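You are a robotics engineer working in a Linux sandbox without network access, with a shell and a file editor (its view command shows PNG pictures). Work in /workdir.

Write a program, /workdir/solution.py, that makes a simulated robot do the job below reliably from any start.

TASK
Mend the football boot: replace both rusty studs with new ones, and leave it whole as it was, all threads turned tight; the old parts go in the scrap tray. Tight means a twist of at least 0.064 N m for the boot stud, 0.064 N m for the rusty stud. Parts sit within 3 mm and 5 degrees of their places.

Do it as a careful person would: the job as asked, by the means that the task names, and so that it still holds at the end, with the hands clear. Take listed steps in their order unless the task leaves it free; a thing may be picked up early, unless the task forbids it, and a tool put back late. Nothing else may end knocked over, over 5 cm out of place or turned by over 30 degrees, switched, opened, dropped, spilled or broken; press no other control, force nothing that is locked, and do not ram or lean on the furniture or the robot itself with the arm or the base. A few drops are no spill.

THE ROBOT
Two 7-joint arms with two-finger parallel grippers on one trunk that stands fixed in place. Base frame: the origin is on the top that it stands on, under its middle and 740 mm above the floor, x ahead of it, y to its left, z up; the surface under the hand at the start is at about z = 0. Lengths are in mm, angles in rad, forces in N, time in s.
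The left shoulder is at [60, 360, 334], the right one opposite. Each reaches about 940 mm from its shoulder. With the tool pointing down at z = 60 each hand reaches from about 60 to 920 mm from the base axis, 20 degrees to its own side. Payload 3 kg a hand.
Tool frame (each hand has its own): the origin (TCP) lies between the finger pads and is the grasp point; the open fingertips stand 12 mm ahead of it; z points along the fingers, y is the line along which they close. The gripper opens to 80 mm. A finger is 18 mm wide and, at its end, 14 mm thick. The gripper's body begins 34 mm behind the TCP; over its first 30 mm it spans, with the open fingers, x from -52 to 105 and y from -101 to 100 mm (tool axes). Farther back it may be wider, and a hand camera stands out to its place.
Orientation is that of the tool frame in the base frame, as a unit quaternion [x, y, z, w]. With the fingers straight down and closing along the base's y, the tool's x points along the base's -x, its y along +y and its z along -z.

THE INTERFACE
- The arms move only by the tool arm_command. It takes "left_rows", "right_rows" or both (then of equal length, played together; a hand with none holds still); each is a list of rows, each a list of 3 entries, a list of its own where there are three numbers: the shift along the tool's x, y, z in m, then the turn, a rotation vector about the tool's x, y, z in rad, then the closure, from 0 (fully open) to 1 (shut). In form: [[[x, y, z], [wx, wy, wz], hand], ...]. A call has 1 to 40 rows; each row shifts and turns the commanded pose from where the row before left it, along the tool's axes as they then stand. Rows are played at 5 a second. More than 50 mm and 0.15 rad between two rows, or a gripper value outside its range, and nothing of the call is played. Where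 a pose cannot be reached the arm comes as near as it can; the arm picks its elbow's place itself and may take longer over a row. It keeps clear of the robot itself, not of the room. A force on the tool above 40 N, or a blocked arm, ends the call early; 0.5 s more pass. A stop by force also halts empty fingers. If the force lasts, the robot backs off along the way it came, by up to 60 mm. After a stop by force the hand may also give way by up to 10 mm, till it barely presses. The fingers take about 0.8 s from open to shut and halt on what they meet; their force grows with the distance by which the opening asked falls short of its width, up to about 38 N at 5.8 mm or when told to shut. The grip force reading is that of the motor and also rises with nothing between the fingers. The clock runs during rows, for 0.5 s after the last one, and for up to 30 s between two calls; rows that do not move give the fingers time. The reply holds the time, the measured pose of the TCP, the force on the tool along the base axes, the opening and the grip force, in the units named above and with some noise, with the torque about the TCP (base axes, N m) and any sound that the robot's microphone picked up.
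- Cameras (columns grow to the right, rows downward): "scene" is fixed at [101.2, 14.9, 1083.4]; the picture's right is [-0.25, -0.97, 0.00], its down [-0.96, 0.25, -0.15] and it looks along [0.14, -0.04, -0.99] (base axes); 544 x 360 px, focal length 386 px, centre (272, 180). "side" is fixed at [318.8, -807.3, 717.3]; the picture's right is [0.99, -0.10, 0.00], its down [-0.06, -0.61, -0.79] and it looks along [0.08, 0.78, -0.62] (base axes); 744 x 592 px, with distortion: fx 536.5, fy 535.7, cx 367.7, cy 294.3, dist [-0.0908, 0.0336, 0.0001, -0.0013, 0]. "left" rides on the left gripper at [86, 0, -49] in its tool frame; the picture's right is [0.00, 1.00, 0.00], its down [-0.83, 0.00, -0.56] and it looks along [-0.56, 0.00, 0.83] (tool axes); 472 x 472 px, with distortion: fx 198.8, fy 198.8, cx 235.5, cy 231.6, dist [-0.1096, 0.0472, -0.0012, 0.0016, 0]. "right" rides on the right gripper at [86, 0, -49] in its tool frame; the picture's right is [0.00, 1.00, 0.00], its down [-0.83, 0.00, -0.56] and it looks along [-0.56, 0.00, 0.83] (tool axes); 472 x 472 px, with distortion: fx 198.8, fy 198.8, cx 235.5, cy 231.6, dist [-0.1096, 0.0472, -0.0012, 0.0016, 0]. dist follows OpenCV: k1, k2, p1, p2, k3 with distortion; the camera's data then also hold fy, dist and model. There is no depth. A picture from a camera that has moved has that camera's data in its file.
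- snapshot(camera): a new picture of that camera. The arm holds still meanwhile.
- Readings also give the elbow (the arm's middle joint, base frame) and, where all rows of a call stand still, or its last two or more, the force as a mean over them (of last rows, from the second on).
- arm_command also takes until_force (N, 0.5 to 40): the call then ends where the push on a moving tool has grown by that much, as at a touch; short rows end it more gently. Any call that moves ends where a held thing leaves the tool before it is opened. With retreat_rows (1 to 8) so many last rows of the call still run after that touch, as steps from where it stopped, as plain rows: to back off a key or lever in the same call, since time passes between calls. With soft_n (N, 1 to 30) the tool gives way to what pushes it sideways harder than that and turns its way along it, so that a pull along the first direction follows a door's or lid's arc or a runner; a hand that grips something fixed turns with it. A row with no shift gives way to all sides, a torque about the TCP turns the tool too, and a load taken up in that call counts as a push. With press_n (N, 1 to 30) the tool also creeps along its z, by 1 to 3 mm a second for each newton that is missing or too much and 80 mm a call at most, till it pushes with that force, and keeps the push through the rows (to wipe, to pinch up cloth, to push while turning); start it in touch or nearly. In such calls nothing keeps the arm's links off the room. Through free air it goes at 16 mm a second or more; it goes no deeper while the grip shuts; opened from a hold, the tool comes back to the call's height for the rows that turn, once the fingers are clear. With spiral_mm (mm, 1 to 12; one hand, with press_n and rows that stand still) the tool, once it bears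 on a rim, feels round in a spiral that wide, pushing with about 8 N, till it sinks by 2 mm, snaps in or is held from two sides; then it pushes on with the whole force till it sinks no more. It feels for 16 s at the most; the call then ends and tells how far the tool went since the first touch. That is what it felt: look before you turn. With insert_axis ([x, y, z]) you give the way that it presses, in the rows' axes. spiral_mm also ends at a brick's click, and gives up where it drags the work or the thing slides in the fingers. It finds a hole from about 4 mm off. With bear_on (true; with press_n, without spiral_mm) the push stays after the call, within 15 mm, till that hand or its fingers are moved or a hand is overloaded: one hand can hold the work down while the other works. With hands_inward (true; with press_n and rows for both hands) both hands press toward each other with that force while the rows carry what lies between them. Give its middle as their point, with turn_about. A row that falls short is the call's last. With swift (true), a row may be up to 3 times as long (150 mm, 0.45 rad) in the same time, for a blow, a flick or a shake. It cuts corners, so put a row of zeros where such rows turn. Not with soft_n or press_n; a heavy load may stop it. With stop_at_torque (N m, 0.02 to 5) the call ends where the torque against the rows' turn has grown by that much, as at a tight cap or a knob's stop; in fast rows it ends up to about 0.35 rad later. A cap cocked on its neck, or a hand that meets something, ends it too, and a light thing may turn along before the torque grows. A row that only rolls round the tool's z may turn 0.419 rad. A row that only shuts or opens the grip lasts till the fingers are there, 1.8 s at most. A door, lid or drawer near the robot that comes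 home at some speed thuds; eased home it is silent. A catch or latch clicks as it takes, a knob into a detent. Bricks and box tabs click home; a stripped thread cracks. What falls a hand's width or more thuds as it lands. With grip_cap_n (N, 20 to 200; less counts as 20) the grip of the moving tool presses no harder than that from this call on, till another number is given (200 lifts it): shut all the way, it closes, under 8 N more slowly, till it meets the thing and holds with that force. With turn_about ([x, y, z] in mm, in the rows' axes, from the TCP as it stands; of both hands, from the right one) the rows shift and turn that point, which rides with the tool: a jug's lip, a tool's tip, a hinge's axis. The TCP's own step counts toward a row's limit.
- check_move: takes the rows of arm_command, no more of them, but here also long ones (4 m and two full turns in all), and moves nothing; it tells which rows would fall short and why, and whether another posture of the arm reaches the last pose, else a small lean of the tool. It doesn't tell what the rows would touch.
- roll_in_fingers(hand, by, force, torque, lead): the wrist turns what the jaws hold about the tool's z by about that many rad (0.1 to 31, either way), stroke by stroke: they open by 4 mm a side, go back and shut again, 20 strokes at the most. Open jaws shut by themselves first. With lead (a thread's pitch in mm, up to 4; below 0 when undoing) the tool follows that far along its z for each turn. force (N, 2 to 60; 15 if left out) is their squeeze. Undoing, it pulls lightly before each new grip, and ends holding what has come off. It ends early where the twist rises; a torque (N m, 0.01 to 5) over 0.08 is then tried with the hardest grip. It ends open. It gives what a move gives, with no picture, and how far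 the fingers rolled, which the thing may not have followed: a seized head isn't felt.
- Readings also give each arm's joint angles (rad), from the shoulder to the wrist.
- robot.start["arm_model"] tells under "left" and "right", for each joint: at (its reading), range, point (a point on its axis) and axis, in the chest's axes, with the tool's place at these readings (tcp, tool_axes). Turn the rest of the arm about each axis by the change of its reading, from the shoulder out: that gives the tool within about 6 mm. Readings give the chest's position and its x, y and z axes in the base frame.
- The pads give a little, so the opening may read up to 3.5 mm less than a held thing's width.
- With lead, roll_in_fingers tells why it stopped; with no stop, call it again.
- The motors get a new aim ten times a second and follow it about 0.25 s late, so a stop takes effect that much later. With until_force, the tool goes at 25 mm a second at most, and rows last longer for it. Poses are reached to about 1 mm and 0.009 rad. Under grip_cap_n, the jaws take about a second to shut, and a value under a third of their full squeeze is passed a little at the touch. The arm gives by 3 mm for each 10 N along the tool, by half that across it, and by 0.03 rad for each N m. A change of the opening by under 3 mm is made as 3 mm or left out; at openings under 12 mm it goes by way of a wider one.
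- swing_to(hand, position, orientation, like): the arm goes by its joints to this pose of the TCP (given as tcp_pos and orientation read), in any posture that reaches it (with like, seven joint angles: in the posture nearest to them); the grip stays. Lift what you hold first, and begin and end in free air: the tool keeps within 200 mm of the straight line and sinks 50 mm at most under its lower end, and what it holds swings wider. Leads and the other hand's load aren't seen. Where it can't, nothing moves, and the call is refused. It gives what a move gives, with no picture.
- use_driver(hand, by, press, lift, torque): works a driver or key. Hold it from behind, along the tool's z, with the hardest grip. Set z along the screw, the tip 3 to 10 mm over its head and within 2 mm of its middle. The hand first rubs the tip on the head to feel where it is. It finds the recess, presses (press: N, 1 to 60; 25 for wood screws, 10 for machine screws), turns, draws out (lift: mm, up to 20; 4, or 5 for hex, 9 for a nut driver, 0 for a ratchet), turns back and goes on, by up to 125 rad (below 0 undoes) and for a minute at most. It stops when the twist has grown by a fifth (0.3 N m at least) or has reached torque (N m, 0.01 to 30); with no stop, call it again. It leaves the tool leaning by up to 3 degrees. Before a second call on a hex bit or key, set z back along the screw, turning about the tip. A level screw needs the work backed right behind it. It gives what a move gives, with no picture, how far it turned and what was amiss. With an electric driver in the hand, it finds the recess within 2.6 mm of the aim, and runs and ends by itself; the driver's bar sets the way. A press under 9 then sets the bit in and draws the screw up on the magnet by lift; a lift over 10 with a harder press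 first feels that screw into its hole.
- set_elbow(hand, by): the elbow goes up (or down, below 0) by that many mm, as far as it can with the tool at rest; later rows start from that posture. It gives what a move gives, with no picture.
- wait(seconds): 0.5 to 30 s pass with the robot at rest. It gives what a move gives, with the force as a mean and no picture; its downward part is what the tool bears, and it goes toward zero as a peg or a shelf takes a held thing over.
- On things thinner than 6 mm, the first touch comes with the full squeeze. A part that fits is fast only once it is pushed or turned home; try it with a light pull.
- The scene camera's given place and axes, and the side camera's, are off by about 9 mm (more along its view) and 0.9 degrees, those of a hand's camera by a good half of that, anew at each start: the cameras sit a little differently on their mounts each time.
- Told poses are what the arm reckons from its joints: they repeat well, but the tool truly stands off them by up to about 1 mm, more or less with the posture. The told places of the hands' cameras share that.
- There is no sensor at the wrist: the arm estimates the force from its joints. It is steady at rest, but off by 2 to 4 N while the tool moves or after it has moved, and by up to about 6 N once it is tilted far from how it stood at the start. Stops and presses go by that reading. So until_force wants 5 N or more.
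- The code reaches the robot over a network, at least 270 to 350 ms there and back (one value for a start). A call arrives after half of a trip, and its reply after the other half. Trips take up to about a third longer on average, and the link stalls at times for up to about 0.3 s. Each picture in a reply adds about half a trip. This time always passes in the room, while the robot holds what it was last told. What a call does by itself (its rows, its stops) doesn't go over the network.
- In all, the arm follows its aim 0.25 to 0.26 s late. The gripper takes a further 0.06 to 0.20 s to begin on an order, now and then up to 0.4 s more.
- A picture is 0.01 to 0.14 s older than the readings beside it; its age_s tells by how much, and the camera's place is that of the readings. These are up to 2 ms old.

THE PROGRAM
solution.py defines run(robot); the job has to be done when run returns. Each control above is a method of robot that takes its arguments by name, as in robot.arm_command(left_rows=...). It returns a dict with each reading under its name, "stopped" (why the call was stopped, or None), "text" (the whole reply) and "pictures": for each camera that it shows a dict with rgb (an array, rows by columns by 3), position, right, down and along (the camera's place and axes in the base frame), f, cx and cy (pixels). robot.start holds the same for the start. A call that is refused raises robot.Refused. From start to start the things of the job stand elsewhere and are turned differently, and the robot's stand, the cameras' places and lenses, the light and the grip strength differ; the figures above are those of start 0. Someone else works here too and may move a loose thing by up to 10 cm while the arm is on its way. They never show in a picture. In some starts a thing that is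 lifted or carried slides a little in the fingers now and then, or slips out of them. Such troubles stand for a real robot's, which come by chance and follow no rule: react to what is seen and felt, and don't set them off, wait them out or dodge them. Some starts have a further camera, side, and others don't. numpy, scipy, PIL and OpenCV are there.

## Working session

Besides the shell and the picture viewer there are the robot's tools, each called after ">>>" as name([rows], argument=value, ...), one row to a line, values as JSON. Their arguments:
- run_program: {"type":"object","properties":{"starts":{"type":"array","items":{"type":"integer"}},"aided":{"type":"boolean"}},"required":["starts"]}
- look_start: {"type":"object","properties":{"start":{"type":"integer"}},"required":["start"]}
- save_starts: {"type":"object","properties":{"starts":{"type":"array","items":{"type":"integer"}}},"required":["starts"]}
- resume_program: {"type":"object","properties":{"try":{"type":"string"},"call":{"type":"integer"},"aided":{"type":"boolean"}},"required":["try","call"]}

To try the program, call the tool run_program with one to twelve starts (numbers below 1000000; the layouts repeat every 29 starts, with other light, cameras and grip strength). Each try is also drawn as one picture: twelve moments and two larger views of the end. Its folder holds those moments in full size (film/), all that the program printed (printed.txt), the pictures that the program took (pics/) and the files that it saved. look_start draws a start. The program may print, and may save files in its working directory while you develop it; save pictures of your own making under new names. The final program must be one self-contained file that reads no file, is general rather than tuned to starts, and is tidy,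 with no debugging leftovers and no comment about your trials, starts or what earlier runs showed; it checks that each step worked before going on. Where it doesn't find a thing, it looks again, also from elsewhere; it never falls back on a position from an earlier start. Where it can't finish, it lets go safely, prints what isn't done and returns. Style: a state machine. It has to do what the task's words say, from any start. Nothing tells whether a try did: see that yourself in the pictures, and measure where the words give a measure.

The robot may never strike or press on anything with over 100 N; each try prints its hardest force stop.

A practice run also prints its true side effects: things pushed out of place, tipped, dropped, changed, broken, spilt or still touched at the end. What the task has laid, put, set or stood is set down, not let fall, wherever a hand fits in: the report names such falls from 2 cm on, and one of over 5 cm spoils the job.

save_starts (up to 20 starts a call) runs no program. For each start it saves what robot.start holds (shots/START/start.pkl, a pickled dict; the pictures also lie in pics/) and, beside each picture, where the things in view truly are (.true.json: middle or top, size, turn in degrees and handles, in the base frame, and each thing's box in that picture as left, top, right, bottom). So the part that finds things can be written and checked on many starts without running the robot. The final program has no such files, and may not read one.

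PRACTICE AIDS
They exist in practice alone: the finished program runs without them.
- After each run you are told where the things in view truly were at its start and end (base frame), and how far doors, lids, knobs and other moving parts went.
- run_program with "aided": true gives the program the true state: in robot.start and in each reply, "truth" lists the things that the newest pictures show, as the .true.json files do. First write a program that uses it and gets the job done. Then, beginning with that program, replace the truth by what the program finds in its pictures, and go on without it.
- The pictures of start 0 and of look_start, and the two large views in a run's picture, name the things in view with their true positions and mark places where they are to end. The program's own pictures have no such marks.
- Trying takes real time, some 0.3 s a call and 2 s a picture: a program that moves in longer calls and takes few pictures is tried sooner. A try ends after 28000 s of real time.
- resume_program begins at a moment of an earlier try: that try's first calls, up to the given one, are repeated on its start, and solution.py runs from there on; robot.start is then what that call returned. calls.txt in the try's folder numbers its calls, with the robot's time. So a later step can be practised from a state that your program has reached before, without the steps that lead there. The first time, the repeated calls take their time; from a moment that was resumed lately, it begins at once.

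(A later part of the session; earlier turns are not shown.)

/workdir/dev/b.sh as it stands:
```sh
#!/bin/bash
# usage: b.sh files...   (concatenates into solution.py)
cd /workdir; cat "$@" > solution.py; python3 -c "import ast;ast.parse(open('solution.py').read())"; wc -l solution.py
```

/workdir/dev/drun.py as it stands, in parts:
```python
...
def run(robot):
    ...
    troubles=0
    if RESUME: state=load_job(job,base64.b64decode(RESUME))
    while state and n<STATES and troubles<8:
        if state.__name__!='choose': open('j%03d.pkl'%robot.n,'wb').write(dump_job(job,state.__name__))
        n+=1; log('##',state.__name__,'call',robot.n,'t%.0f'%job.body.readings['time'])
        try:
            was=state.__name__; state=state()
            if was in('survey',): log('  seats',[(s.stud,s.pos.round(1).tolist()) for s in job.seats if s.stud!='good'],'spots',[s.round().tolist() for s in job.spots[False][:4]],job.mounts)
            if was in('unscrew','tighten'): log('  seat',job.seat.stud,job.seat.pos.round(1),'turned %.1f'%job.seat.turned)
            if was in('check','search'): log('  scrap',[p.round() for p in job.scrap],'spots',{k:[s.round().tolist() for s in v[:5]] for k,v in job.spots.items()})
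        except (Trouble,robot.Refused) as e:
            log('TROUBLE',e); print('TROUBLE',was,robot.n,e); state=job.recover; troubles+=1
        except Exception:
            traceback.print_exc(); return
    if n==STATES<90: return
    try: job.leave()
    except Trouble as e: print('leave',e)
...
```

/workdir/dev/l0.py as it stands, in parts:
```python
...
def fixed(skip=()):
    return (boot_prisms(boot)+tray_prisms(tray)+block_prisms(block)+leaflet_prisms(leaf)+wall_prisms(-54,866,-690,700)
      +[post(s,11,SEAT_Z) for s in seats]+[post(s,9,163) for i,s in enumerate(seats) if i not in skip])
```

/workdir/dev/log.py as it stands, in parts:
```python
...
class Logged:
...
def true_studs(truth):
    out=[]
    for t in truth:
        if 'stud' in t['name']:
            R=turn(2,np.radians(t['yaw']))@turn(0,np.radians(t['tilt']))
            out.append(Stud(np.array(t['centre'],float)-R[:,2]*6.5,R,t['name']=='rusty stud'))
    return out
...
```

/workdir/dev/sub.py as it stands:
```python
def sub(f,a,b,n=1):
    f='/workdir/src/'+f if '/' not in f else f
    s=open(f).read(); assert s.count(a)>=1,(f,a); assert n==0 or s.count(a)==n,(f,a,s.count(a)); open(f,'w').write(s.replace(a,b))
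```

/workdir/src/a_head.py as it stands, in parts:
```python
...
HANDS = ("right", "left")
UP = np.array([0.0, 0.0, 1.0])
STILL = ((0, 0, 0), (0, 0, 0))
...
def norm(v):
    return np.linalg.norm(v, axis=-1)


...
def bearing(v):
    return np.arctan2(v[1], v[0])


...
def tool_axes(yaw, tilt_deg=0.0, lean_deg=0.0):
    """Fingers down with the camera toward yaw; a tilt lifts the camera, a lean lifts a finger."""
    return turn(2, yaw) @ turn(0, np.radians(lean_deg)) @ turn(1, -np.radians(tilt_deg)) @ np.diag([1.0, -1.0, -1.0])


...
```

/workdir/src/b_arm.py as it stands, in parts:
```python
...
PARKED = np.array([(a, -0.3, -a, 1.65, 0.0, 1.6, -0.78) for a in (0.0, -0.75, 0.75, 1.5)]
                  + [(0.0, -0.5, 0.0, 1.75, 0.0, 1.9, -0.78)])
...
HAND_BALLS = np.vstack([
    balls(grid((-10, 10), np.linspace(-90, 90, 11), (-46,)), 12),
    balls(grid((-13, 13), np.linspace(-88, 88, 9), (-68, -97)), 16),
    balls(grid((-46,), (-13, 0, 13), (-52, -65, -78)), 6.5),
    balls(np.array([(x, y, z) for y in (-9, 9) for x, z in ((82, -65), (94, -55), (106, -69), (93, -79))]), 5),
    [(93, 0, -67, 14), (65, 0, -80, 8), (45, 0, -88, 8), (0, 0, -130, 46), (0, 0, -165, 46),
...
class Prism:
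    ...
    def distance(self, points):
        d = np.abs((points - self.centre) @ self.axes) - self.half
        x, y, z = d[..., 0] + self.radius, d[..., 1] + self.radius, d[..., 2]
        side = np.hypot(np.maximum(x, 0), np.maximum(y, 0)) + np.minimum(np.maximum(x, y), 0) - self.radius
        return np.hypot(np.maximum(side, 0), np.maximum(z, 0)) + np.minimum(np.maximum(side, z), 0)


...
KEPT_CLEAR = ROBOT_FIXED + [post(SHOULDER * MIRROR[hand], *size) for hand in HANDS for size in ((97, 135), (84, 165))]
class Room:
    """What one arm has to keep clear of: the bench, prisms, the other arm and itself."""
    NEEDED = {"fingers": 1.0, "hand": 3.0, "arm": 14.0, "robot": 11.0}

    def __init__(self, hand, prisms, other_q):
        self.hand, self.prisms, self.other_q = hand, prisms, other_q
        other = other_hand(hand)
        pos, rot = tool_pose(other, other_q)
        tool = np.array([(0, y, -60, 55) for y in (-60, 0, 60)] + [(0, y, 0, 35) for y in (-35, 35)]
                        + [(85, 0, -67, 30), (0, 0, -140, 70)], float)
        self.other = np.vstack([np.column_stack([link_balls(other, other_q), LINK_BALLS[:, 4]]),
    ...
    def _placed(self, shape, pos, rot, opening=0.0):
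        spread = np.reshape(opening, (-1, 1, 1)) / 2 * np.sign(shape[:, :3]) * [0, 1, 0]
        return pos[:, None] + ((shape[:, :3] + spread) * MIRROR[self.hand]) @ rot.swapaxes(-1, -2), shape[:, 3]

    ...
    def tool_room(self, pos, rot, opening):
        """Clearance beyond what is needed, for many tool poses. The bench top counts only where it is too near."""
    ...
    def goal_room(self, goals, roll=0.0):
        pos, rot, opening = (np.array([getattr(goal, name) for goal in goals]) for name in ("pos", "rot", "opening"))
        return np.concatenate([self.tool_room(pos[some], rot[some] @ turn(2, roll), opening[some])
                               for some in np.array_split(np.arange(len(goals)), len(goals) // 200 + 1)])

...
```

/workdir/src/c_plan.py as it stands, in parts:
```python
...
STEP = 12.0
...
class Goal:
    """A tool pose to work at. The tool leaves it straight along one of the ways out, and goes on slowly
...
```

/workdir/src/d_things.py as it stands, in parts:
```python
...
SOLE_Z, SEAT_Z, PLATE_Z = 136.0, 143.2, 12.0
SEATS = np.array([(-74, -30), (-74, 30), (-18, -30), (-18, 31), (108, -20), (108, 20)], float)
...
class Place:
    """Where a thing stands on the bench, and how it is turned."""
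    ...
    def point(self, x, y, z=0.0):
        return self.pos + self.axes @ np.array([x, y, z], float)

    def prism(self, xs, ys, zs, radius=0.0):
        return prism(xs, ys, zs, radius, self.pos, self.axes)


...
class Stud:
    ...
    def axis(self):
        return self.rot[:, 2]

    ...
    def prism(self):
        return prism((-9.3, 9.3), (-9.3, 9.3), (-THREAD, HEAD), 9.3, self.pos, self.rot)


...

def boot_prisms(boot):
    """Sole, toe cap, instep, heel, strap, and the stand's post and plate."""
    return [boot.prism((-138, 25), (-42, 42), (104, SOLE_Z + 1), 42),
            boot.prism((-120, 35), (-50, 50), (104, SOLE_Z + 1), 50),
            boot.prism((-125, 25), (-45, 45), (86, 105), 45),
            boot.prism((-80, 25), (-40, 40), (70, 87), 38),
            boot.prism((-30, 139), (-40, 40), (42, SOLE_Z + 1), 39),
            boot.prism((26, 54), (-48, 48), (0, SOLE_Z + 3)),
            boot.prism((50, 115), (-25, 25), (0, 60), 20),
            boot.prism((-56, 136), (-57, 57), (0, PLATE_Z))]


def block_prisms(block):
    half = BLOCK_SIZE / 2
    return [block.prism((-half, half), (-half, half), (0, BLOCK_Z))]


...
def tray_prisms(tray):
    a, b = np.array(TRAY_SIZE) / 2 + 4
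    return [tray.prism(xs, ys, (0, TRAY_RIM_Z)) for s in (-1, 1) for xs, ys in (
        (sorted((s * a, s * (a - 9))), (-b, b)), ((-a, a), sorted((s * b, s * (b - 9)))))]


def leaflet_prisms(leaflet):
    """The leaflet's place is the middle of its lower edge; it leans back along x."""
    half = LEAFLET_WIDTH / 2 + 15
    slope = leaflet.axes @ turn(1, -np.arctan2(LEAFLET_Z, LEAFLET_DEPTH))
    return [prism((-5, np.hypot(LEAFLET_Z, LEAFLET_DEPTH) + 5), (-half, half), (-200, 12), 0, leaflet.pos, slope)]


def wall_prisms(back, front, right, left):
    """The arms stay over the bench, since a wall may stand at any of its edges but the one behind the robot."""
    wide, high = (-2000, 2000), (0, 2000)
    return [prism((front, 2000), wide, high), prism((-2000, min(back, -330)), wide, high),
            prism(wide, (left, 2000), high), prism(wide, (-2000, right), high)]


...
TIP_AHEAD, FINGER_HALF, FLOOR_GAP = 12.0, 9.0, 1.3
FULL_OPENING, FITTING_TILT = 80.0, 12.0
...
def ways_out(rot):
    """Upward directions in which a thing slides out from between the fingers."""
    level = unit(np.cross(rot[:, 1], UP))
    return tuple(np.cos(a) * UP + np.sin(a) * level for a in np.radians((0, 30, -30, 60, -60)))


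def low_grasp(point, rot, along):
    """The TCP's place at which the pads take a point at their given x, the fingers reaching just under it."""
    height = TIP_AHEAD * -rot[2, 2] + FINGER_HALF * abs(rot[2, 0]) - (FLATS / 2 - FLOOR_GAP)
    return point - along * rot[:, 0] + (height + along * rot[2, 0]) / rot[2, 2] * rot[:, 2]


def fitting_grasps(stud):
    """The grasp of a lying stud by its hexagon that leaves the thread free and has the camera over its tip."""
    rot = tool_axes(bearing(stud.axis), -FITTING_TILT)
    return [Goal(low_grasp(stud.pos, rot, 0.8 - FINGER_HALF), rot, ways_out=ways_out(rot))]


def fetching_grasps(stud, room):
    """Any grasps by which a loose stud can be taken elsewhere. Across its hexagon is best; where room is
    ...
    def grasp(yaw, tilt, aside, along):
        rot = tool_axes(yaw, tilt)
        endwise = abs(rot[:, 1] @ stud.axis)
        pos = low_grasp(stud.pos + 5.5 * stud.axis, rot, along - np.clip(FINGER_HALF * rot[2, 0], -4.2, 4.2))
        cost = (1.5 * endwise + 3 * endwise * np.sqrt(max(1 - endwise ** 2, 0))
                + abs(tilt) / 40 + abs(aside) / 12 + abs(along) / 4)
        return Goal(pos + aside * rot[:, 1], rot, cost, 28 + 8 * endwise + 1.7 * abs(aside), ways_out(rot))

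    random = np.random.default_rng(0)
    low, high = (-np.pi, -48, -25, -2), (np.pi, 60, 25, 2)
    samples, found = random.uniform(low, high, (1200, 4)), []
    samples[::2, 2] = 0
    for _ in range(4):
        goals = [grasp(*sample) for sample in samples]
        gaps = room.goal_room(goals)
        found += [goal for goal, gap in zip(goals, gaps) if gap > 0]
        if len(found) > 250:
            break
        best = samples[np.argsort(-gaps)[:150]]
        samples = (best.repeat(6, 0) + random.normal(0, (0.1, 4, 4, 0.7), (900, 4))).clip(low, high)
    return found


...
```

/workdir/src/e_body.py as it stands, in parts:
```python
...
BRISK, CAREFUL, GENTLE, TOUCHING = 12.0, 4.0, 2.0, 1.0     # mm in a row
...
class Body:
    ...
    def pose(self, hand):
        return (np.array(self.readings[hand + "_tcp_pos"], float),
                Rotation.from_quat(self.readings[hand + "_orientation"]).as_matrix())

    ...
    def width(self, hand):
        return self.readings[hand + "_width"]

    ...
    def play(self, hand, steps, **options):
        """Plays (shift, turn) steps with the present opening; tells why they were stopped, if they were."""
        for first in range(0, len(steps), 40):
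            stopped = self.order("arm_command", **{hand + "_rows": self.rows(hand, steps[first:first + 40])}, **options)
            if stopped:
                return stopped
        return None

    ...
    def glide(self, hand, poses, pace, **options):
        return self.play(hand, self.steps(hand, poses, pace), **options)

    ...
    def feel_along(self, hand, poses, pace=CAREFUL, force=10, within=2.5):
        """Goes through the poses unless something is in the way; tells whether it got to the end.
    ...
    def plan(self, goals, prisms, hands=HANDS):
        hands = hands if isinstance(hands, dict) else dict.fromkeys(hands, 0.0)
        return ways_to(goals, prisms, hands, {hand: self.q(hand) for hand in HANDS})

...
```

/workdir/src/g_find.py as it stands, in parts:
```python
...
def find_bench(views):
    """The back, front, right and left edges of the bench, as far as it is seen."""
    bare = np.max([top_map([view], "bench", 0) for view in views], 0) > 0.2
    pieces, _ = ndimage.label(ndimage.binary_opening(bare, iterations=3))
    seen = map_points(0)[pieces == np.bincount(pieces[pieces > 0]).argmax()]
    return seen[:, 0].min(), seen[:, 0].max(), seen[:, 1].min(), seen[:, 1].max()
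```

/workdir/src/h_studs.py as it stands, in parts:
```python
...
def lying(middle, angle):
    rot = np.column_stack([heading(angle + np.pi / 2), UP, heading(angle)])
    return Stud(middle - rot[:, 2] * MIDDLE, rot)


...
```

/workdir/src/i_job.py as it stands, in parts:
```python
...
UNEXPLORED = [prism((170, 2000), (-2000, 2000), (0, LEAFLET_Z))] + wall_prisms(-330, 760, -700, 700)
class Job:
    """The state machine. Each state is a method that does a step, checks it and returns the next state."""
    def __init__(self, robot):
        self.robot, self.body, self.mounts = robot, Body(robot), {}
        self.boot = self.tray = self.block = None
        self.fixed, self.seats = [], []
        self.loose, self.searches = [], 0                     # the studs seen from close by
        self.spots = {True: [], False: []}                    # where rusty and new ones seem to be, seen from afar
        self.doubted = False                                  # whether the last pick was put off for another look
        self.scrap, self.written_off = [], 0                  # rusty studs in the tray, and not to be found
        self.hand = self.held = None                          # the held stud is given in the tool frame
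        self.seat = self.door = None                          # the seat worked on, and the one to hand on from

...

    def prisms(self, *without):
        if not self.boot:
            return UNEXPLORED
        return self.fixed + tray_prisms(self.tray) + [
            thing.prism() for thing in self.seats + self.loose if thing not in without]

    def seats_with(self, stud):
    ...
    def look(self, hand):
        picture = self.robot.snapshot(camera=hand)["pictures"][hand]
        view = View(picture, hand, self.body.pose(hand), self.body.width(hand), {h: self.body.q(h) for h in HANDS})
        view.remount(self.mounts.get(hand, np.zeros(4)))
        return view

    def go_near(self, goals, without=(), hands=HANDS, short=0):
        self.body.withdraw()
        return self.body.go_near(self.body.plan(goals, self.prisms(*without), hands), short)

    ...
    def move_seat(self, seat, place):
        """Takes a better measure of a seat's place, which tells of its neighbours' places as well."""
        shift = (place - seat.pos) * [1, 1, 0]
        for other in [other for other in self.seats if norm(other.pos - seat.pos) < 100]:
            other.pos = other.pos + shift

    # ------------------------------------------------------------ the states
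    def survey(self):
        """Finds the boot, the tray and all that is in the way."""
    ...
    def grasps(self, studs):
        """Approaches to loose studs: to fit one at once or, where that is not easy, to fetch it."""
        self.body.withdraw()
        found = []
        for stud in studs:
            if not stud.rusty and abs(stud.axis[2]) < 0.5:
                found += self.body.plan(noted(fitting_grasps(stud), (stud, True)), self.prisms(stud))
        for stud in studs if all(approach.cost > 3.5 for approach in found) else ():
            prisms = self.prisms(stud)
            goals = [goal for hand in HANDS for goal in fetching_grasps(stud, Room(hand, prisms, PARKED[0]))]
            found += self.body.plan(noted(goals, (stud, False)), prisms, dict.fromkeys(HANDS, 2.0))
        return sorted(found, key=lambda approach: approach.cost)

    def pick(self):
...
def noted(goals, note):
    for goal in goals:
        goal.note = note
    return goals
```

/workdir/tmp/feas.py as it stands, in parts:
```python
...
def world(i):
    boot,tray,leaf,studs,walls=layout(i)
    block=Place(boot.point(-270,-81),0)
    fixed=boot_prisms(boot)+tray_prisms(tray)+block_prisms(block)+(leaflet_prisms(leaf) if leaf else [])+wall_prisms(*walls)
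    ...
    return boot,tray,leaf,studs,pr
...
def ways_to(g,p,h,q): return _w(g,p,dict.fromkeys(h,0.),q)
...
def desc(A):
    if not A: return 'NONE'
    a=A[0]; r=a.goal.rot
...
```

```bash
cd /workdir && cat > dev/p5.py <<'E'

def run(robot):
    robot=Logged(robot); job=Job(robot); job.survey(); body=job.body
    print(job.boot)
    s=[s for s in true_studs(robot.truth or [])+[lying(np.array([186,-232,8.]),-0.42)] if norm(s.middle-[186,-232,8])<10][0]
    def grasp(yaw,tilt,aside,along):
        rot = tool_axes(np.radians(yaw), tilt)
        pos = low_grasp(s.pos + 5.5 * s.axis, rot, along - np.clip(FINGER_HALF * rot[2, 0], -4.2, 4.2))
        return Goal(pos+aside*rot[:,1], rot, 0, 80, ways_out(rot))
    g=grasp(9,5,28,1); print(g.pos)
    top=Goal(g.pos+150*UP,g.rot,0,80,standoff=0)
    hand,_=job.go_near([top],hands=['left'])
    room=Room(hand,job.prisms(),PARKED[0])
    def gaps():
        pos,rot=body.pose(hand)
        hb,hr=room._placed(HAND_BALLS,pos[None],rot[None]); hb=hb[0]
        a=np.array([p.distance(hb)-hr for p in room.prisms]); b=np.array([p.distance(hb)-hr for p in KEPT_CLEAR])
        ia=np.unravel_index(a.argmin(),a.shape); ib=np.unravel_index(b.argmin(),b.shape)
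        return '%s boot %.1f %d %s foot %.1f %s'%((pos-g.pos).round(1),a.min(),ia[0],HAND_BALLS[ia[1]],b.min(),HAND_BALLS[ib[1]])
    for z in (80,50,25,3):
        ok=body.feel_along(hand,[(g.pos+z*UP,g.rot)],GENTLE,8); print('z',z,ok,gaps())
        if not ok: break
        for d in ((12,0,0),(0,10,0) if z>20 else None,(-8,0,0)):
            if d is None: continue
            st=body.glide(hand,[(g.pos+z*UP+d,g.rot)],0.7,until_force=6); print('   ',d,(st or '')[:40],gaps(),body.readings[hand+'_force'])
            body.glide(hand,[(g.pos+z*UP,g.rot)],2)
    job.look('left')
    body.feel_along(hand,[(g.pos,g.rot)],GENTLE,8); body.opening[hand]=1; body.play(hand,[STILL]); print(body.width(hand))
    job.look('left')
    print(body.feel_along(hand,[(g.pos+150*UP,g.rot)],GENTLE,12))
E
dev/b.sh src/[a-y]_*.py dev/log.py dev/p5.py
```

```text
1780 solution.py
```

>>> run_program(starts=[3], aided=true)

```text
start 3: the program ran to its end; ended at 116 s after 44 calls; force stops 0; side effects: none; picture: runs/039_start3/film.png
truly, at the start (base frame, mm): boot stud middle [266.0, 8.0, 150.0], turned -90.0 degrees; boot stud middle [186.0, -232.0, 8.0], turned 66.0 degrees; boot stud middle [276.0, -118.0, 150.0], turned -90.0 degrees; boot stud middle [215.0, -118.0, 150.0], turned -90.0 degrees; boot stud middle [367.0, -163.0, 8.0], turned -52.0 degrees; boot stud middle [216.0, -174.0, 150.0], turned -90.0 degrees; rusty stud middle [226.0, 8.0, 150.0], turned -90.0 degrees; rusty stud middle [276.0, -174.0, 150.0], turned -90.0 degrees; scrap top [278.0, 187.0, 4.0], turned -57.0 degrees; leaflet middle [605.0, -228.0, 133.0], turned -108.0 degrees
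truly, at the end (base frame, mm): boot stud middle [266.0, 8.0, 150.0], turned -90.0 degrees; boot stud middle [186.0, -232.0, 8.0], turned 66.0 degrees; boot stud middle [276.0, -118.0, 150.0], turned -90.0 degrees; boot stud middle [215.0, -118.0, 150.0], turned -90.0 degrees; boot stud middle [367.0, -163.0, 8.0], turned -52.0 degrees; boot stud middle [216.0, -174.0, 150.0], turned -90.0 degrees; rusty stud middle [226.0, 8.0, 150.0], turned -90.0 degrees; rusty stud middle [276.0, -174.0, 150.0], turned -90.0 degrees; scrap top [278.0, 187.0, 4.0], turned -57.0 degrees; leaflet middle [605.0, -228.0, 133.0], turned -108.0 degrees
Place(pos=array([ 252.05, -100.01,    0.  ]), yaw=np.float64(1.5785528313336736))
[ 188.73 -259.37   14.04]
z 80 True [ 0.1  0.2 79.5] boot 9.4 1 [ 10.  72. -46.  12.] foot 11.6 [-46.  -13.  -52.    6.5]
    (12, 0, 0) stopped in row 14 (left hand): the force [ 5.6  0.4 79.1] boot 5.1 1 [ 10.  72. -46.  12.] foot 14.8 [-46.  -13.  -52.    6.5] [-0.1, 0.5, -0.6]
    (0, 10, 0)  [ 0.4 11.7 80. ] boot 7.5 1 [ 10.  72. -46.  12.] foot 19.9 [-46.  -13.  -52.    6.5] [-0.3, 0.5, -1.2]
    (-8, 0, 0)  [-2.4 -0.  79.5] boot 11.6 1 [ 10.  72. -46.  12.] foot 10.2 [-46.  -13.  -52.    6.5] [0.6, 0.5, 0.0]
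z 50 True [ 0.5  0.4 49.5] boot -3.6 0 [ 82.   9. -65.   5.] foot 9.2 [-46.  -13.  -78.    6.5]
    (12, 0, 0) stopped in row 13 (left hand): the force [ 5.9  0.3 50. ] boot -3.0 0 [ 82.   9. -65.   5.] foot 12.6 [-46.  -13.  -78.    6.5] [0.1, -0.5, -2.1]
    (0, 10, 0) stopped in row 9 (left hand): the force  [ 0.1  3.5 50.7] boot -5.4 0 [ 82.   9. -65.   5.] foot 10.9 [-13. -88. -68.  16.] [0.9, -2.3, -0.4]
    (-8, 0, 0)  [-0.6 -0.  49.7] boot -4.0 0 [ 82.   9. -65.   5.] foot 8.8 [-46.  -13.  -78.    6.5] [0.4, -0.9, -1.1]
z 25 False [ 0.2 -0.4 30.9] boot -2.5 0 [ 82.   9. -65.   5.] foot 7.9 [-46.  -13.  -78.    6.5]
0.0
True
```

```bash
cd /workdir && python3 - <<'E'
s=open('dev/p5.py').read()
s=s.replace("g=grasp(9,5,28,1); print(g.pos)","g=grasp(9,5,28,1); g.pos=g.pos+[3,0,0]; print(g.pos); job.fixed[:8]=boot_prisms(Place(np.array([246.,-100,0]),np.pi/2))")
s=s.replace("for z in (80,50,25,3):","for z in (62,50,38,26,14,3):")
s=s.replace("st=body.glide(hand,[(g.pos+z*UP+d,g.rot)],0.7,until_force=6)","st=body.glide(hand,[(g.pos+z*UP+d,g.rot)],0.4,until_force=5)")
s=s.replace("print('   ',d,(st or '')[:40],gaps(),body.readings[hand+'_force'])","print('   ',d,(st or '')[:7],gaps())")
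s=s.replace("        if not ok: break\n","")
open('dev/p5.py','w').write(s)
E
dev/b.sh src/[a-y]_*.py dev/log.py dev/p5.py
```

```text
1779 solution.py
```

>>> run_program(starts=[3], aided=true)

```text
start 3: the program ran to its end; ended at 180 s after 69 calls; force stops 0; side effects: fb stud1 is still touched; picture: runs/040_start3/film.png
truly, at the start (base frame, mm): boot stud middle [266.0, 8.0, 150.0], turned -90.0 degrees; boot stud middle [186.0, -232.0, 8.0], turned 66.0 degrees; boot stud middle [276.0, -118.0, 150.0], turned -90.0 degrees; boot stud middle [215.0, -118.0, 150.0], turned -90.0 degrees; boot stud middle [367.0, -163.0, 8.0], turned -52.0 degrees; boot stud middle [216.0, -174.0, 150.0], turned -90.0 degrees; rusty stud middle [226.0, 8.0, 150.0], turned -90.0 degrees; rusty stud middle [276.0, -174.0, 150.0], turned -90.0 degrees; scrap top [278.0, 187.0, 4.0], turned -57.0 degrees; leaflet middle [605.0, -228.0, 133.0], turned -108.0 degrees
truly, at the end (base frame, mm): boot stud middle [266.0, 8.0, 150.0], turned -90.0 degrees; boot stud middle [194.0, -259.0, 157.0], turned 85.0 degrees; boot stud middle [276.0, -118.0, 150.0], turned -90.0 degrees; boot stud middle [215.0, -118.0, 150.0], turned -90.0 degrees; boot stud middle [367.0, -163.0, 8.0], turned -52.0 degrees; boot stud middle [216.0, -174.0, 150.0], turned -90.0 degrees; rusty stud middle [226.0, 8.0, 150.0], turned -90.0 degrees; rusty stud middle [276.0, -174.0, 150.0], turned -90.0 degrees; scrap top [278.0, 187.0, 4.0], turned -57.0 degrees; leaflet middle [605.0, -228.0, 133.0], turned -108.0 degrees
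Place(pos=array([251.63, -99.9 ,   0.  ]), yaw=np.float64(1.5768164487664305))
[ 191.73 -259.37   14.04]
z 62 True [-0.4 -0.4 61.8] boot -2.1 1 [ 13.  88. -68.  16.] foot 10.9 [-46.  -13.  -65.    6.5]
    (12, 0, 0) stopped [ 2.6  0.2 62.8] boot -3.1 1 [ 13.  88. -68.  16.] foot 13.4 [-46.  -13.  -65.    6.5]
    (0, 10, 0)  [-0.1 10.5 61.6] boot -4.0 1 [ 13.  66. -68.  16.] foot 15.7 [-13. -88. -68.  16.]
    (-8, 0, 0)  [-3.5  0.1 62.1] boot 0.5 1 [ 13.  88. -68.  16.] foot 9.2 [-46.  -13.  -65.    6.5]
z 50 True [-0.   0.5 49.7] boot -4.6 1 [ 13.  88. -68.  16.] foot 10.6 [-46.  -13.  -78.    6.5]
    (12, 0, 0) stopped [ 2.6  0.3 49.7] boot -6.9 1 [ 13.  88. -68.  16.] foot 12.2 [-46.  -13.  -78.    6.5]
    (0, 10, 0) stopped [-0.7  3.7 50.6] boot -5.0 1 [ 13.  66. -68.  16.] foot 13.3 [-46.  -13.  -78.    6.5]
    (-8, 0, 0)  [-3.7 -0.1 49.9] boot -1.9 0 [ 82.   9. -65.   5.] foot 8.4 [-46.  -13.  -78.    6.5]
z 38 True [ 0.9 -0.5 38.2] boot -5.8 1 [ 13.  88. -68.  16.] foot 10.7 [-46.  -13.  -78.    6.5]
    (12, 0, 0) stopped [ 3.6  0.3 38.5] boot -7.1 1 [ 13.  88. -68.  16.] foot 12.7 [-46.  -13.  -78.    6.5]
    (0, 10, 0) stopped [ 0.5  1.4 37.9] boot -6.8 1 [ 13.  88. -68.  16.] foot 12.6 [-46.  -13.  -78.    6.5]
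    (-8, 0, 0) stopped [-1.5 -0.  38.4] boot -3.5 1 [ 13.  88. -68.  16.] foot 9.3 [-46.  -13.  -78.    6.5]
z 26 True [-0.2 -0.2 26. ] boot -4.3 1 [ 13.  88. -68.  16.] foot 10.4 [-46.  -13.  -78.    6.5]
    (12, 0, 0) stopped [ 5.  -1.1 27.2] boot -8.6 1 [ 13.  88. -68.  16.] foot 13.1 [-46.  -13.  -78.    6.5]
    (0, 10, 0) stopped [ 0.3  2.9 25.4] boot -6.2 1 [ 13.  88. -68.  16.] foot 11.8 [-13. -88. -97.  16.]
    (-8, 0, 0)  [-2.2  0.3 26.6] boot -2.9 1 [ 13.  88. -68.  16.] foot 9.5 [-46.  -13.  -78.    6.5]
z 14 True [ 0.6  0.6 14.3] boot -3.0 1 [ 13.  88. -68.  16.] foot 11.3 [-46.  -13.  -78.    6.5]
    (12, 0, 0) stopped [ 3.3 -0.2 14.2] boot -4.7 1 [ 13.  88. -68.  16.] foot 12.1 [-46.  -13.  -78.    6.5]
    (-8, 0, 0)  [-0.9  0.3 14. ] boot -2.7 1 [ 13.  88. -68.  16.] foot 10.7 [-46.  -13.  -78.    6.5]
z 3 False [-0.3  0.5 10.2] boot -2.3 1 [ 13.  88. -97.  16.] foot 10.5 [-46.  -13.  -78.    6.5]
    (12, 0, 0) stopped [ 3.  -0.3  7.7] boot -4.4 1 [ 13.  88. -97.  16.] foot 12.1 [-46.  -13.  -78.    6.5]
    (-8, 0, 0)  [-0.9 -0.2  3.5] boot -2.4 1 [ 13.  88. -97.  16.] foot 10.5 [-46.  -13.  -78.    6.5]
17.5
True
```

```bash
cd /workdir && cp -r src src_bak4 && grep -n "self.fixed" src/*.py | cut -c1-170 && python3 - <<'E'
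exec(open('/workdir/dev/sub.py').read())
sub('i_job.py','''        self.fixed, self.seats = [], []
''','''        self.surroundings, self.seats = [], []
''')
sub('i_job.py','''    def prisms(self, *without):
        if not self.boot:
            return UNEXPLORED
        return self.fixed + tray_prisms(self.tray) + [
            thing.prism() for thing in self.seats + self.loose if thing not in without]
''','''    def fixed(self, slack=0.0):
        """The things that stay where they are. The boot's prisms are generous; slack takes some of that off."""
        return [p.shrunk(slack) for p in boot_prisms(self.boot)[:-1]] + self.surroundings

    def prisms(self, *without, slack=0.0):
        if not self.boot:
            return UNEXPLORED
        return self.fixed(slack) + tray_prisms(self.tray) + [
            thing.prism() for thing in self.seats + self.loose if thing not in without]
''')
E
cat dev/sub.py
```

```text
src/i_job.py:22:        self.fixed, self.seats = [], []
src/i_job.py:35:        return self.fixed + tray_prisms(self.tray) + [
src/i_job.py:126:        self.fixed = (boot_prisms(boot) + wall_prisms(*find_bench(views)) + (block_prisms(block) if self.block else [])
src/i_job.py:264:            if all(norm(point - stud.middle) > 15 for stud in self.loose) and in_sight(view, point, self.fixed, 0):
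src/i_job.py:303:        if in_sight(view, stud.middle, self.fixed, 0):
def sub(f,a,b,n=1):
    f='/workdir/src/'+f if '/' not in f else f
    s=open(f).read(); assert s.count(a)>=1,(f,a); assert n==0 or s.count(a)==n,(f,a,s.count(a)); open(f,'w').write(s.replace(a,b))
```

```bash
cd /workdir && python3 - <<'E'
exec(open('/workdir/dev/sub.py').read())
sub('i_job.py','''        """The things that stay where they are. The boot's prisms are generous; slack takes some of that off."""
        return [p.shrunk(slack) for p in boot_prisms(self.boot)[:-1]] + self.surroundings
''','''        return boot_prisms(self.boot, slack) + self.surroundings
''')
sub('d_things.py','''def boot_prisms(boot):
    """Sole, toe cap, instep, heel, strap, and the stand's post and plate."""
    return [boot.prism((-138, 25), (-42, 42), (104, SOLE_Z + 1), 42),
            boot.prism((-120, 35), (-50, 50), (104, SOLE_Z + 1), 50),
            boot.prism((-125, 25), (-45, 45), (86, 105), 45),
            boot.prism((-80, 25), (-40, 40), (70, 87), 38),
            boot.prism((-30, 139), (-40, 40), (42, SOLE_Z + 1), 39),
            boot.prism((26, 54), (-48, 48), (0, SOLE_Z + 3)),
            boot.prism((50, 115), (-25, 25), (0, 60), 20),
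            boot.prism((-56, 136), (-57, 57), (0, PLATE_Z))]
''','''def boot_prisms(boot, slack=0.0):
    """Sole, toe cap, instep and heel, which are drawn generously and lose the slack all round;
    then the strap, and the stand's post and plate."""
    parts = [(-138, 25, 42, 104, SOLE_Z + 1), (-120, 35, 50, 104, SOLE_Z + 1), (-125, 25, 45, 86, 105),
             (-80, 25, 40, 70, 87), (-30, 139, 40, 42, SOLE_Z + 1)]
    return [boot.prism((front + slack, back - slack), (slack - half, half - slack), zs, half - slack)
            for front, back, half, *zs in parts] + [
        boot.prism((26, 54), (-48, 48), (0, SOLE_Z + 3)), boot.prism((50, 115), (-25, 25), (0, 60), 20),
        boot.prism((-56, 136), (-57, 57), (0, PLATE_Z))]
''')
sub('i_job.py','''        self.fixed = (boot_prisms(boot) + wall_prisms(*find_bench(views)) + (block_prisms(block) if self.block else [])
                      + (leaflet_prisms(leaflet) if leaflet_score > 0.5 else []))
''','''        self.surroundings = (wall_prisms(*find_bench(views)) + (block_prisms(block) if self.block else [])
                             + (leaflet_prisms(leaflet) if leaflet_score > 0.5 else []))
''')
sub('i_job.py','self.fixed, 0)','self.fixed(), 0)',2)
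sub('i_job.py','''        """Takes a better measure of a seat's place, which tells of its neighbours' places as well."""
        shift = (place - seat.pos) * [1, 1, 0]
        for other in [other for other in self.seats if norm(other.pos - seat.pos) < 100]:
            other.pos = other.pos + shift
''','''        """Takes a better measure of a seat's place, which tells of its neighbours' and the boot's as well."""
        shift = (place - seat.pos) * [1, 1, 0]
        for other in [other for other in self.seats if norm(other.pos - seat.pos) < 100]:
            other.pos = other.pos + shift
        places, middle = np.array([other.pos for other in self.seats]) * [1, 1, 0], SEATS.mean(0)
        self.boot = Place(places.mean(0), bearing((SEATS[:, 0] - middle[0]) @ places))
        self.boot.pos = self.boot.point(*-middle)
''')
sub('b_arm.py','"robot": 11.0','"robot": 10.0')
sub('d_things.py','''        return Goal(pos + aside * rot[:, 1], rot, cost, 28 + 8 * endwise + 1.7 * abs(aside), ways_out(rot))

    random = np.random.default_rng(0)
    low, high = (-np.pi, -48, -25, -2), (np.pi, 60, 25, 2)
    samples, found = random.uniform(low, high, (1200, 4)), []
    samples[::2, 2] = 0
    for _ in range(4):
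        goals = [grasp(*sample) for sample in samples]
        gaps = room.goal_room(goals)
        found += [goal for goal, gap in zip(goals, gaps) if gap > 0]
        if len(found) > 250:
            break
        best = samples[np.argsort(-gaps)[:150]]
        samples = (best.repeat(6, 0) + random.normal(0, (0.1, 4, 4, 0.7), (900, 4))).clip(low, high)
    return found
''','''        opening = min(28 + 8 * endwise + 1.8 * abs(aside), FULL_OPENING)
        return Goal(pos + aside * rot[:, 1], rot, cost, opening, ways_out(rot))

    def room_to_leave(goals):
        pos, rot, opening, ways = (np.array([getattr(goal, name) for goal in goals])
                                   for name in ("pos", "rot", "opening", "ways_out"))
        return np.max([room.tool_room(pos + 2 * STEP * way, rot, opening) for way in ways.swapaxes(0, 1)], 0)

    random = np.random.default_rng(0)
    low, high = (-np.pi, -48, -27, -2), (np.pi, 60, 27, 2)
    samples, found = random.uniform(low, high, (1500, 4)), []
    samples[::2, 2] = 0
    for count in range(6):
        goals = np.array([grasp(*sample) for sample in samples])
        gaps = room.goal_room(goals)
        best = np.argsort(-gaps)[:max(200, (gaps > 0).sum())]
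        gaps = np.minimum(gaps[best], room_to_leave(goals[best]))
        found += list(goals[best[gaps > 0]])
        if len(found) > 250:
            break
        best = samples[best[np.argsort(-gaps)[:150 // (count + 1)]]]
        spread = np.array([0.1, 4, 4, 0.7]) * 0.8 ** count
        samples = (random.choice(best, 750) + random.normal(0, spread, (750, 4))).clip(low, high)
    return found
''')
E
cat > tmp/l3j.py <<'E'
import sys
L=list(map(int,sys.argv[1:])); sys.argv=sys.argv[:1]
exec(open('/workdir/tmp/feas.py').read())
for i in L:
  boot,tray,leaf,studs,pr=world(i)
  for k,s in enumerate(studs):
    A=ways_to(fitting_grasps(s),pr()+[studs[1-k].prism()],HANDS,Q) if abs(s.axis[2])<.5 else []
    if A and A[0].cost<3.5: continue
    out=''
    for slack in (0,4,7,9,11):
        t0=time.time()
        P=boot_prisms(boot,slack)+pr()[8:]+[studs[1-k].prism()]
        G=[g for h in HANDS for g in fetching_grasps(s,Room(h,P,PARKED[0]))]
        A=ways_to(G,P,HANDS,Q); out+=' | s%d n%d %s t%.0f'%(slack,len(G),desc(A),time.time()-t0)
        if A and (i!=3 or k): break
    print(i,k,out,flush=True)
E
OMP_NUM_THREADS=1 python3 tmp/l3j.py 3 2 6 9 12 16 21
```

```text
3 0  | s0 n0 NONE t4 | s4 n0 NONE t4 | s7 n46 l c9.3 y10 t4 o79 n14 t7 | s9 n479 l c8.5 y9 t3 o71 n17 t9 | s11 n947 l c8.5 y11 t4 o75 n17 t11
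3 1  | s0 n707 r c1.6 y-145 t33 o28 n10 t2
2 0  | s0 n1069 r c6.9 y167 t-6 o37 n12 t17
2 1  | s0 n1259 r c7.4 y-36 t44 o57 n12 t26
6 0  | s0 n992 r c8.8 y-157 t57 o36 n11 t9
9 0  | s0 n1313 r c7.4 y-168 t-18 o37 n16 t20
9 1  | s0 n1621 l c3.7 y-75 t-10 o36 n9 t3
12 0  | s0 n1308 l c3.6 y-47 t-35 o33 n13 t5
12 1  | s0 n1574 r c5.9 y170 t-26 o29 n18 t35
16 0  | s0 n1279 r c6.7 y156 t-33 o30 n13 t8
16 1  | s0 n1486 r c2.4 y13 t-33 o29 n14 t5
21 0  | s0 n1078 r c4.7 y-41 t-4 o36 n6 t3
21 1  | s0 n1130 l c10.4 y-162 t-11 o68 n12 t15
```

```bash
cd /workdir && python3 - <<'E'
exec(open('/workdir/dev/sub.py').read())
sub('i_job.py','''        """Approaches to loose studs: to fit one at once or, where that is not easy, to fetch it."""
''','''        """Approaches to loose studs: to fit one at once or, where that is not easy, to fetch it.
        If there is no other way, the hand feels its way down close along the boot."""
''')
sub('i_job.py','''        for stud in studs if all(approach.cost > 3.5 for approach in found) else ():
            prisms = self.prisms(stud)
            goals = [goal for hand in HANDS for goal in fetching_grasps(stud, Room(hand, prisms, PARKED[0]))]
            found += self.body.plan(noted(goals, (stud, False)), prisms, dict.fromkeys(HANDS, 2.0))
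        return sorted(found, key=lambda approach: approach.cost)
''','''        for slack in (0.0, 7.0, 9.0) if all(approach.cost > 3.5 for approach in found) else ():
            for stud in studs:
                prisms = self.prisms(stud, slack=slack)
                goals = [goal for hand in HANDS for goal in fetching_grasps(stud, Room(hand, prisms, PARKED[0]))]
                found += self.body.plan(noted(goals, (stud, False)), prisms, dict.fromkeys(HANDS, 2.0))
            if found:
                break
        return sorted(found, key=lambda approach: approach.cost)
''')
sub('/workdir/dev/drun.py',"'turned %.1f'%job.seat.turned)","'turned %.1f'%job.seat.turned,'boot',job.boot.pos.round(1),round(np.degrees(job.boot.yaw),1))")
E
dev/b.sh src/[a-y]_*.py dev/log.py dev/drun.py; cat dev/S.sh dev/L.sh
```

```text
1821 solution.py
#!/bin/bash
# S.sh dir from to [width]: log lines between two call numbers
/workdir/dev/L.sh $1/log.txt 400 | awk -v a=$2 -v b=$3 '/^\[[0-9]+\]/{n=substr($1,2)+0} n>=a&&n<=b' | sed -e "s/'insert_axis': \[[^]]*\]//; s/the [a-z]* tool went since the first touch://; s/stopped in row/stop/; s/arm_c //; s/'force': 15, //" | cut -c1-${4:-170}
#!/bin/bash
# condensed log
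sed -e "s,head pan. tilt: \[[^]]*\],," -e "s,stops so far: [0-9]*. the hardest at [0-9]* N,," -e 's/ q \[.*$//' -e 's/; the commanded pose now.*$//' -e 's/the force on the tool changed by as much as was asked/FORCE/' -e "s/{'until_force': \([0-9]*\)}/u\1/" -e 's/ (right hand)//; s/ (left hand)//' "$1" | cut -c1-${2:-230}
```

>>> run_program(starts=[3,32,61,63], aided=true)

```text
start 3: the program ran to its end; ended at 2458 s after 775 calls; force stops 1, the hardest at 40 N; side effects: none; picture: runs/041_start3/film.png
truly, at the start (base frame, mm): boot stud middle [266.0, 8.0, 150.0], turned -90.0 degrees; boot stud middle [186.0, -232.0, 8.0], turned 66.0 degrees; boot stud middle [276.0, -118.0, 150.0], turned -90.0 degrees; boot stud middle [215.0, -118.0, 150.0], turned -90.0 degrees; boot stud middle [367.0, -163.0, 8.0], turned -52.0 degrees; boot stud middle [216.0, -174.0, 150.0], turned -90.0 degrees; rusty stud middle [226.0, 8.0, 150.0], turned -90.0 degrees; rusty stud middle [276.0, -174.0, 150.0], turned -90.0 degrees; scrap top [278.0, 187.0, 4.0], turned -57.0 degrees; leaflet middle [605.0, -228.0, 133.0], turned -108.0 degrees
truly, at the end (base frame, mm): boot stud middle [266.0, 8.0, 150.0], turned -90.0 degrees; boot stud middle [186.0, -232.0, 8.0], turned 66.0 degrees; boot stud middle [276.0, -118.0, 150.0], turned -90.0 degrees; boot stud middle [215.0, -118.0, 150.0], turned -90.0 degrees; boot stud middle [226.0, 8.0, 150.0], turned -91.0 degrees; boot stud middle [216.0, -174.0, 150.0], turned -90.0 degrees; rusty stud middle [267.0, 207.0, 17.0], turned -154.0 degrees; rusty stud middle [302.0, 146.0, 12.0], turned 156.0 degrees; scrap top [278.0, 188.0, 4.0], turned -57.0 degrees; leaflet middle [605.0, -228.0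, 133.0], turned -108.0 degrees
TROUBLE pick 261 the fingers do not get round the stud
TROUBLE pick 450 the fingers do not get round the stud
TROUBLE pick 496 the fingers do not get round the stud
undone ['a seat of the boot has no stud'] states 48

start 32: the program ran to its end; ended at 2478 s after 710 calls; force stops 1, the hardest at 40 N; side effects: none; picture: runs/041_start32/film.png
truly, at the start (base frame, mm): boot stud middle [266.0, 8.0, 150.0], turned -90.0 degrees; boot stud middle [186.0, -232.0, 8.0], turned 66.0 degrees; boot stud middle [276.0, -118.0, 150.0], turned -90.0 degrees; boot stud middle [215.0, -118.0, 150.0], turned -90.0 degrees; boot stud middle [367.0, -163.0, 8.0], turned -52.0 degrees; boot stud middle [216.0, -174.0, 150.0], turned -90.0 degrees; rusty stud middle [226.0, 8.0, 150.0], turned -90.0 degrees; rusty stud middle [276.0, -174.0, 150.0], turned -90.0 degrees; scrap top [278.0, 187.0, 4.0], turned -57.0 degrees; leaflet middle [605.0, -228.0, 133.0], turned -108.0 degrees
truly, at the end (base frame, mm): boot stud middle [266.0, 8.0, 150.0], turned -90.0 degrees; boot stud middle [276.0, -174.0, 150.0], turned -24.0 degrees; boot stud middle [276.0, -118.0, 150.0], turned -90.0 degrees; boot stud middle [215.0, -118.0, 150.0], turned -90.0 degrees; boot stud middle [226.0, 8.0, 150.0], turned -92.0 degrees; boot stud middle [216.0, -174.0, 150.0], turned -90.0 degrees; rusty stud middle [264.0, 209.0, 17.0], turned 180.0 degrees; rusty stud middle [309.0, 153.0, 12.0], turned -167.0 degrees; scrap top [278.0, 188.0, 4.0], turned -57.0 degrees
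TROUBLE pick 299 the fingers do not get round the stud
TROUBLE pick 479 the fingers do not get round the stud
TROUBLE pick 520 the fingers do not get round the stud
TROUBLE pick 584 the fingers do not get round the stud
undone [] states 50

start 61: the program ran to its end; ended at 1438 s after 313 calls; force stops 0; side effects: none; picture: runs/041_start61/film.png
truly, at the start (base frame, mm): boot stud middle [266.0, 8.0, 150.0], turned -90.0 degrees; boot stud middle [186.0, -232.0, 8.0], turned 66.0 degrees; boot stud middle [276.0, -118.0, 150.0], turned -90.0 degrees; boot stud middle [215.0, -118.0, 150.0], turned -90.0 degrees; boot stud middle [367.0, -163.0, 8.0], turned -52.0 degrees; boot stud middle [216.0, -174.0, 150.0], turned -90.0 degrees; rusty stud middle [226.0, 8.0, 150.0], turned -90.0 degrees; rusty stud middle [276.0, -174.0, 150.0], turned -90.0 degrees; scrap top [278.0, 187.0, 4.0], turned -57.0 degrees; leaflet middle [605.0, -228.0, 133.0], turned -108.0 degrees
truly, at the end (base frame, mm): boot stud middle [266.0, 8.0, 150.0], turned -90.0 degrees; boot stud middle [276.0, -174.0, 150.0], turned 42.0 degrees; boot stud middle [276.0, -118.0, 150.0], turned -90.0 degrees; boot stud middle [215.0, -118.0, 150.0], turned -90.0 degrees; boot stud middle [226.0, 8.0, 150.0], turned -54.0 degrees; boot stud middle [216.0, -174.0, 150.0], turned -90.0 degrees; rusty stud middle [262.0, 212.0, 17.0], turned -180.0 degrees; rusty stud middle [298.0, 150.0, 12.0], turned 118.0 degrees; scrap top [278.0, 187.0, 4.0], turned -57.0 degrees
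undone [] states 30

start 63: the program ran to its end; ended at 1338 s after 263 calls; force stops 0; side effects: none; picture: runs/041_start63/film.png
truly, at the start (base frame, mm): boot stud middle [266.0, 108.0, 150.0], turned -90.0 degrees; boot stud middle [125.0, -35.0, 8.0], turned -9.0 degrees; boot stud middle [276.0, -18.0, 150.0], turned -90.0 degrees; boot stud middle [215.0, -18.0, 150.0], turned -90.0 degrees; boot stud middle [138.0, -112.0, 8.0], turned 34.0 degrees; boot stud middle [216.0, -74.0, 150.0], turned -90.0 degrees; rusty stud middle [226.0, 108.0, 150.0], turned -90.0 degrees; rusty stud middle [276.0, -74.0, 150.0], turned -90.0 degrees; scrap top [248.0, 274.0, 4.0], turned -76.0 degrees; leaflet middle [568.0, 136.0, 133.0], turned -104.0 degrees
truly, at the end (base frame, mm): boot stud middle [266.0, 108.0, 150.0], turned -90.0 degrees; boot stud middle [276.0, -74.0, 150.0], turned -134.0 degrees; boot stud middle [276.0, -18.0, 150.0], turned -90.0 degrees; boot stud middle [215.0, -18.0, 150.0], turned -90.0 degrees; boot stud middle [226.0, 108.0, 150.0], turned 15.0 degrees; boot stud middle [216.0, -74.0, 150.0], turned -90.0 degrees; rusty stud middle [256.0, 245.0, 17.0], turned -180.0 degrees; rusty stud middle [242.0, 301.0, 17.0], turned -120.0 degrees; scrap top [248.0, 276.0, 4.0], turned -76.0 degrees
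undone [] states 27
```

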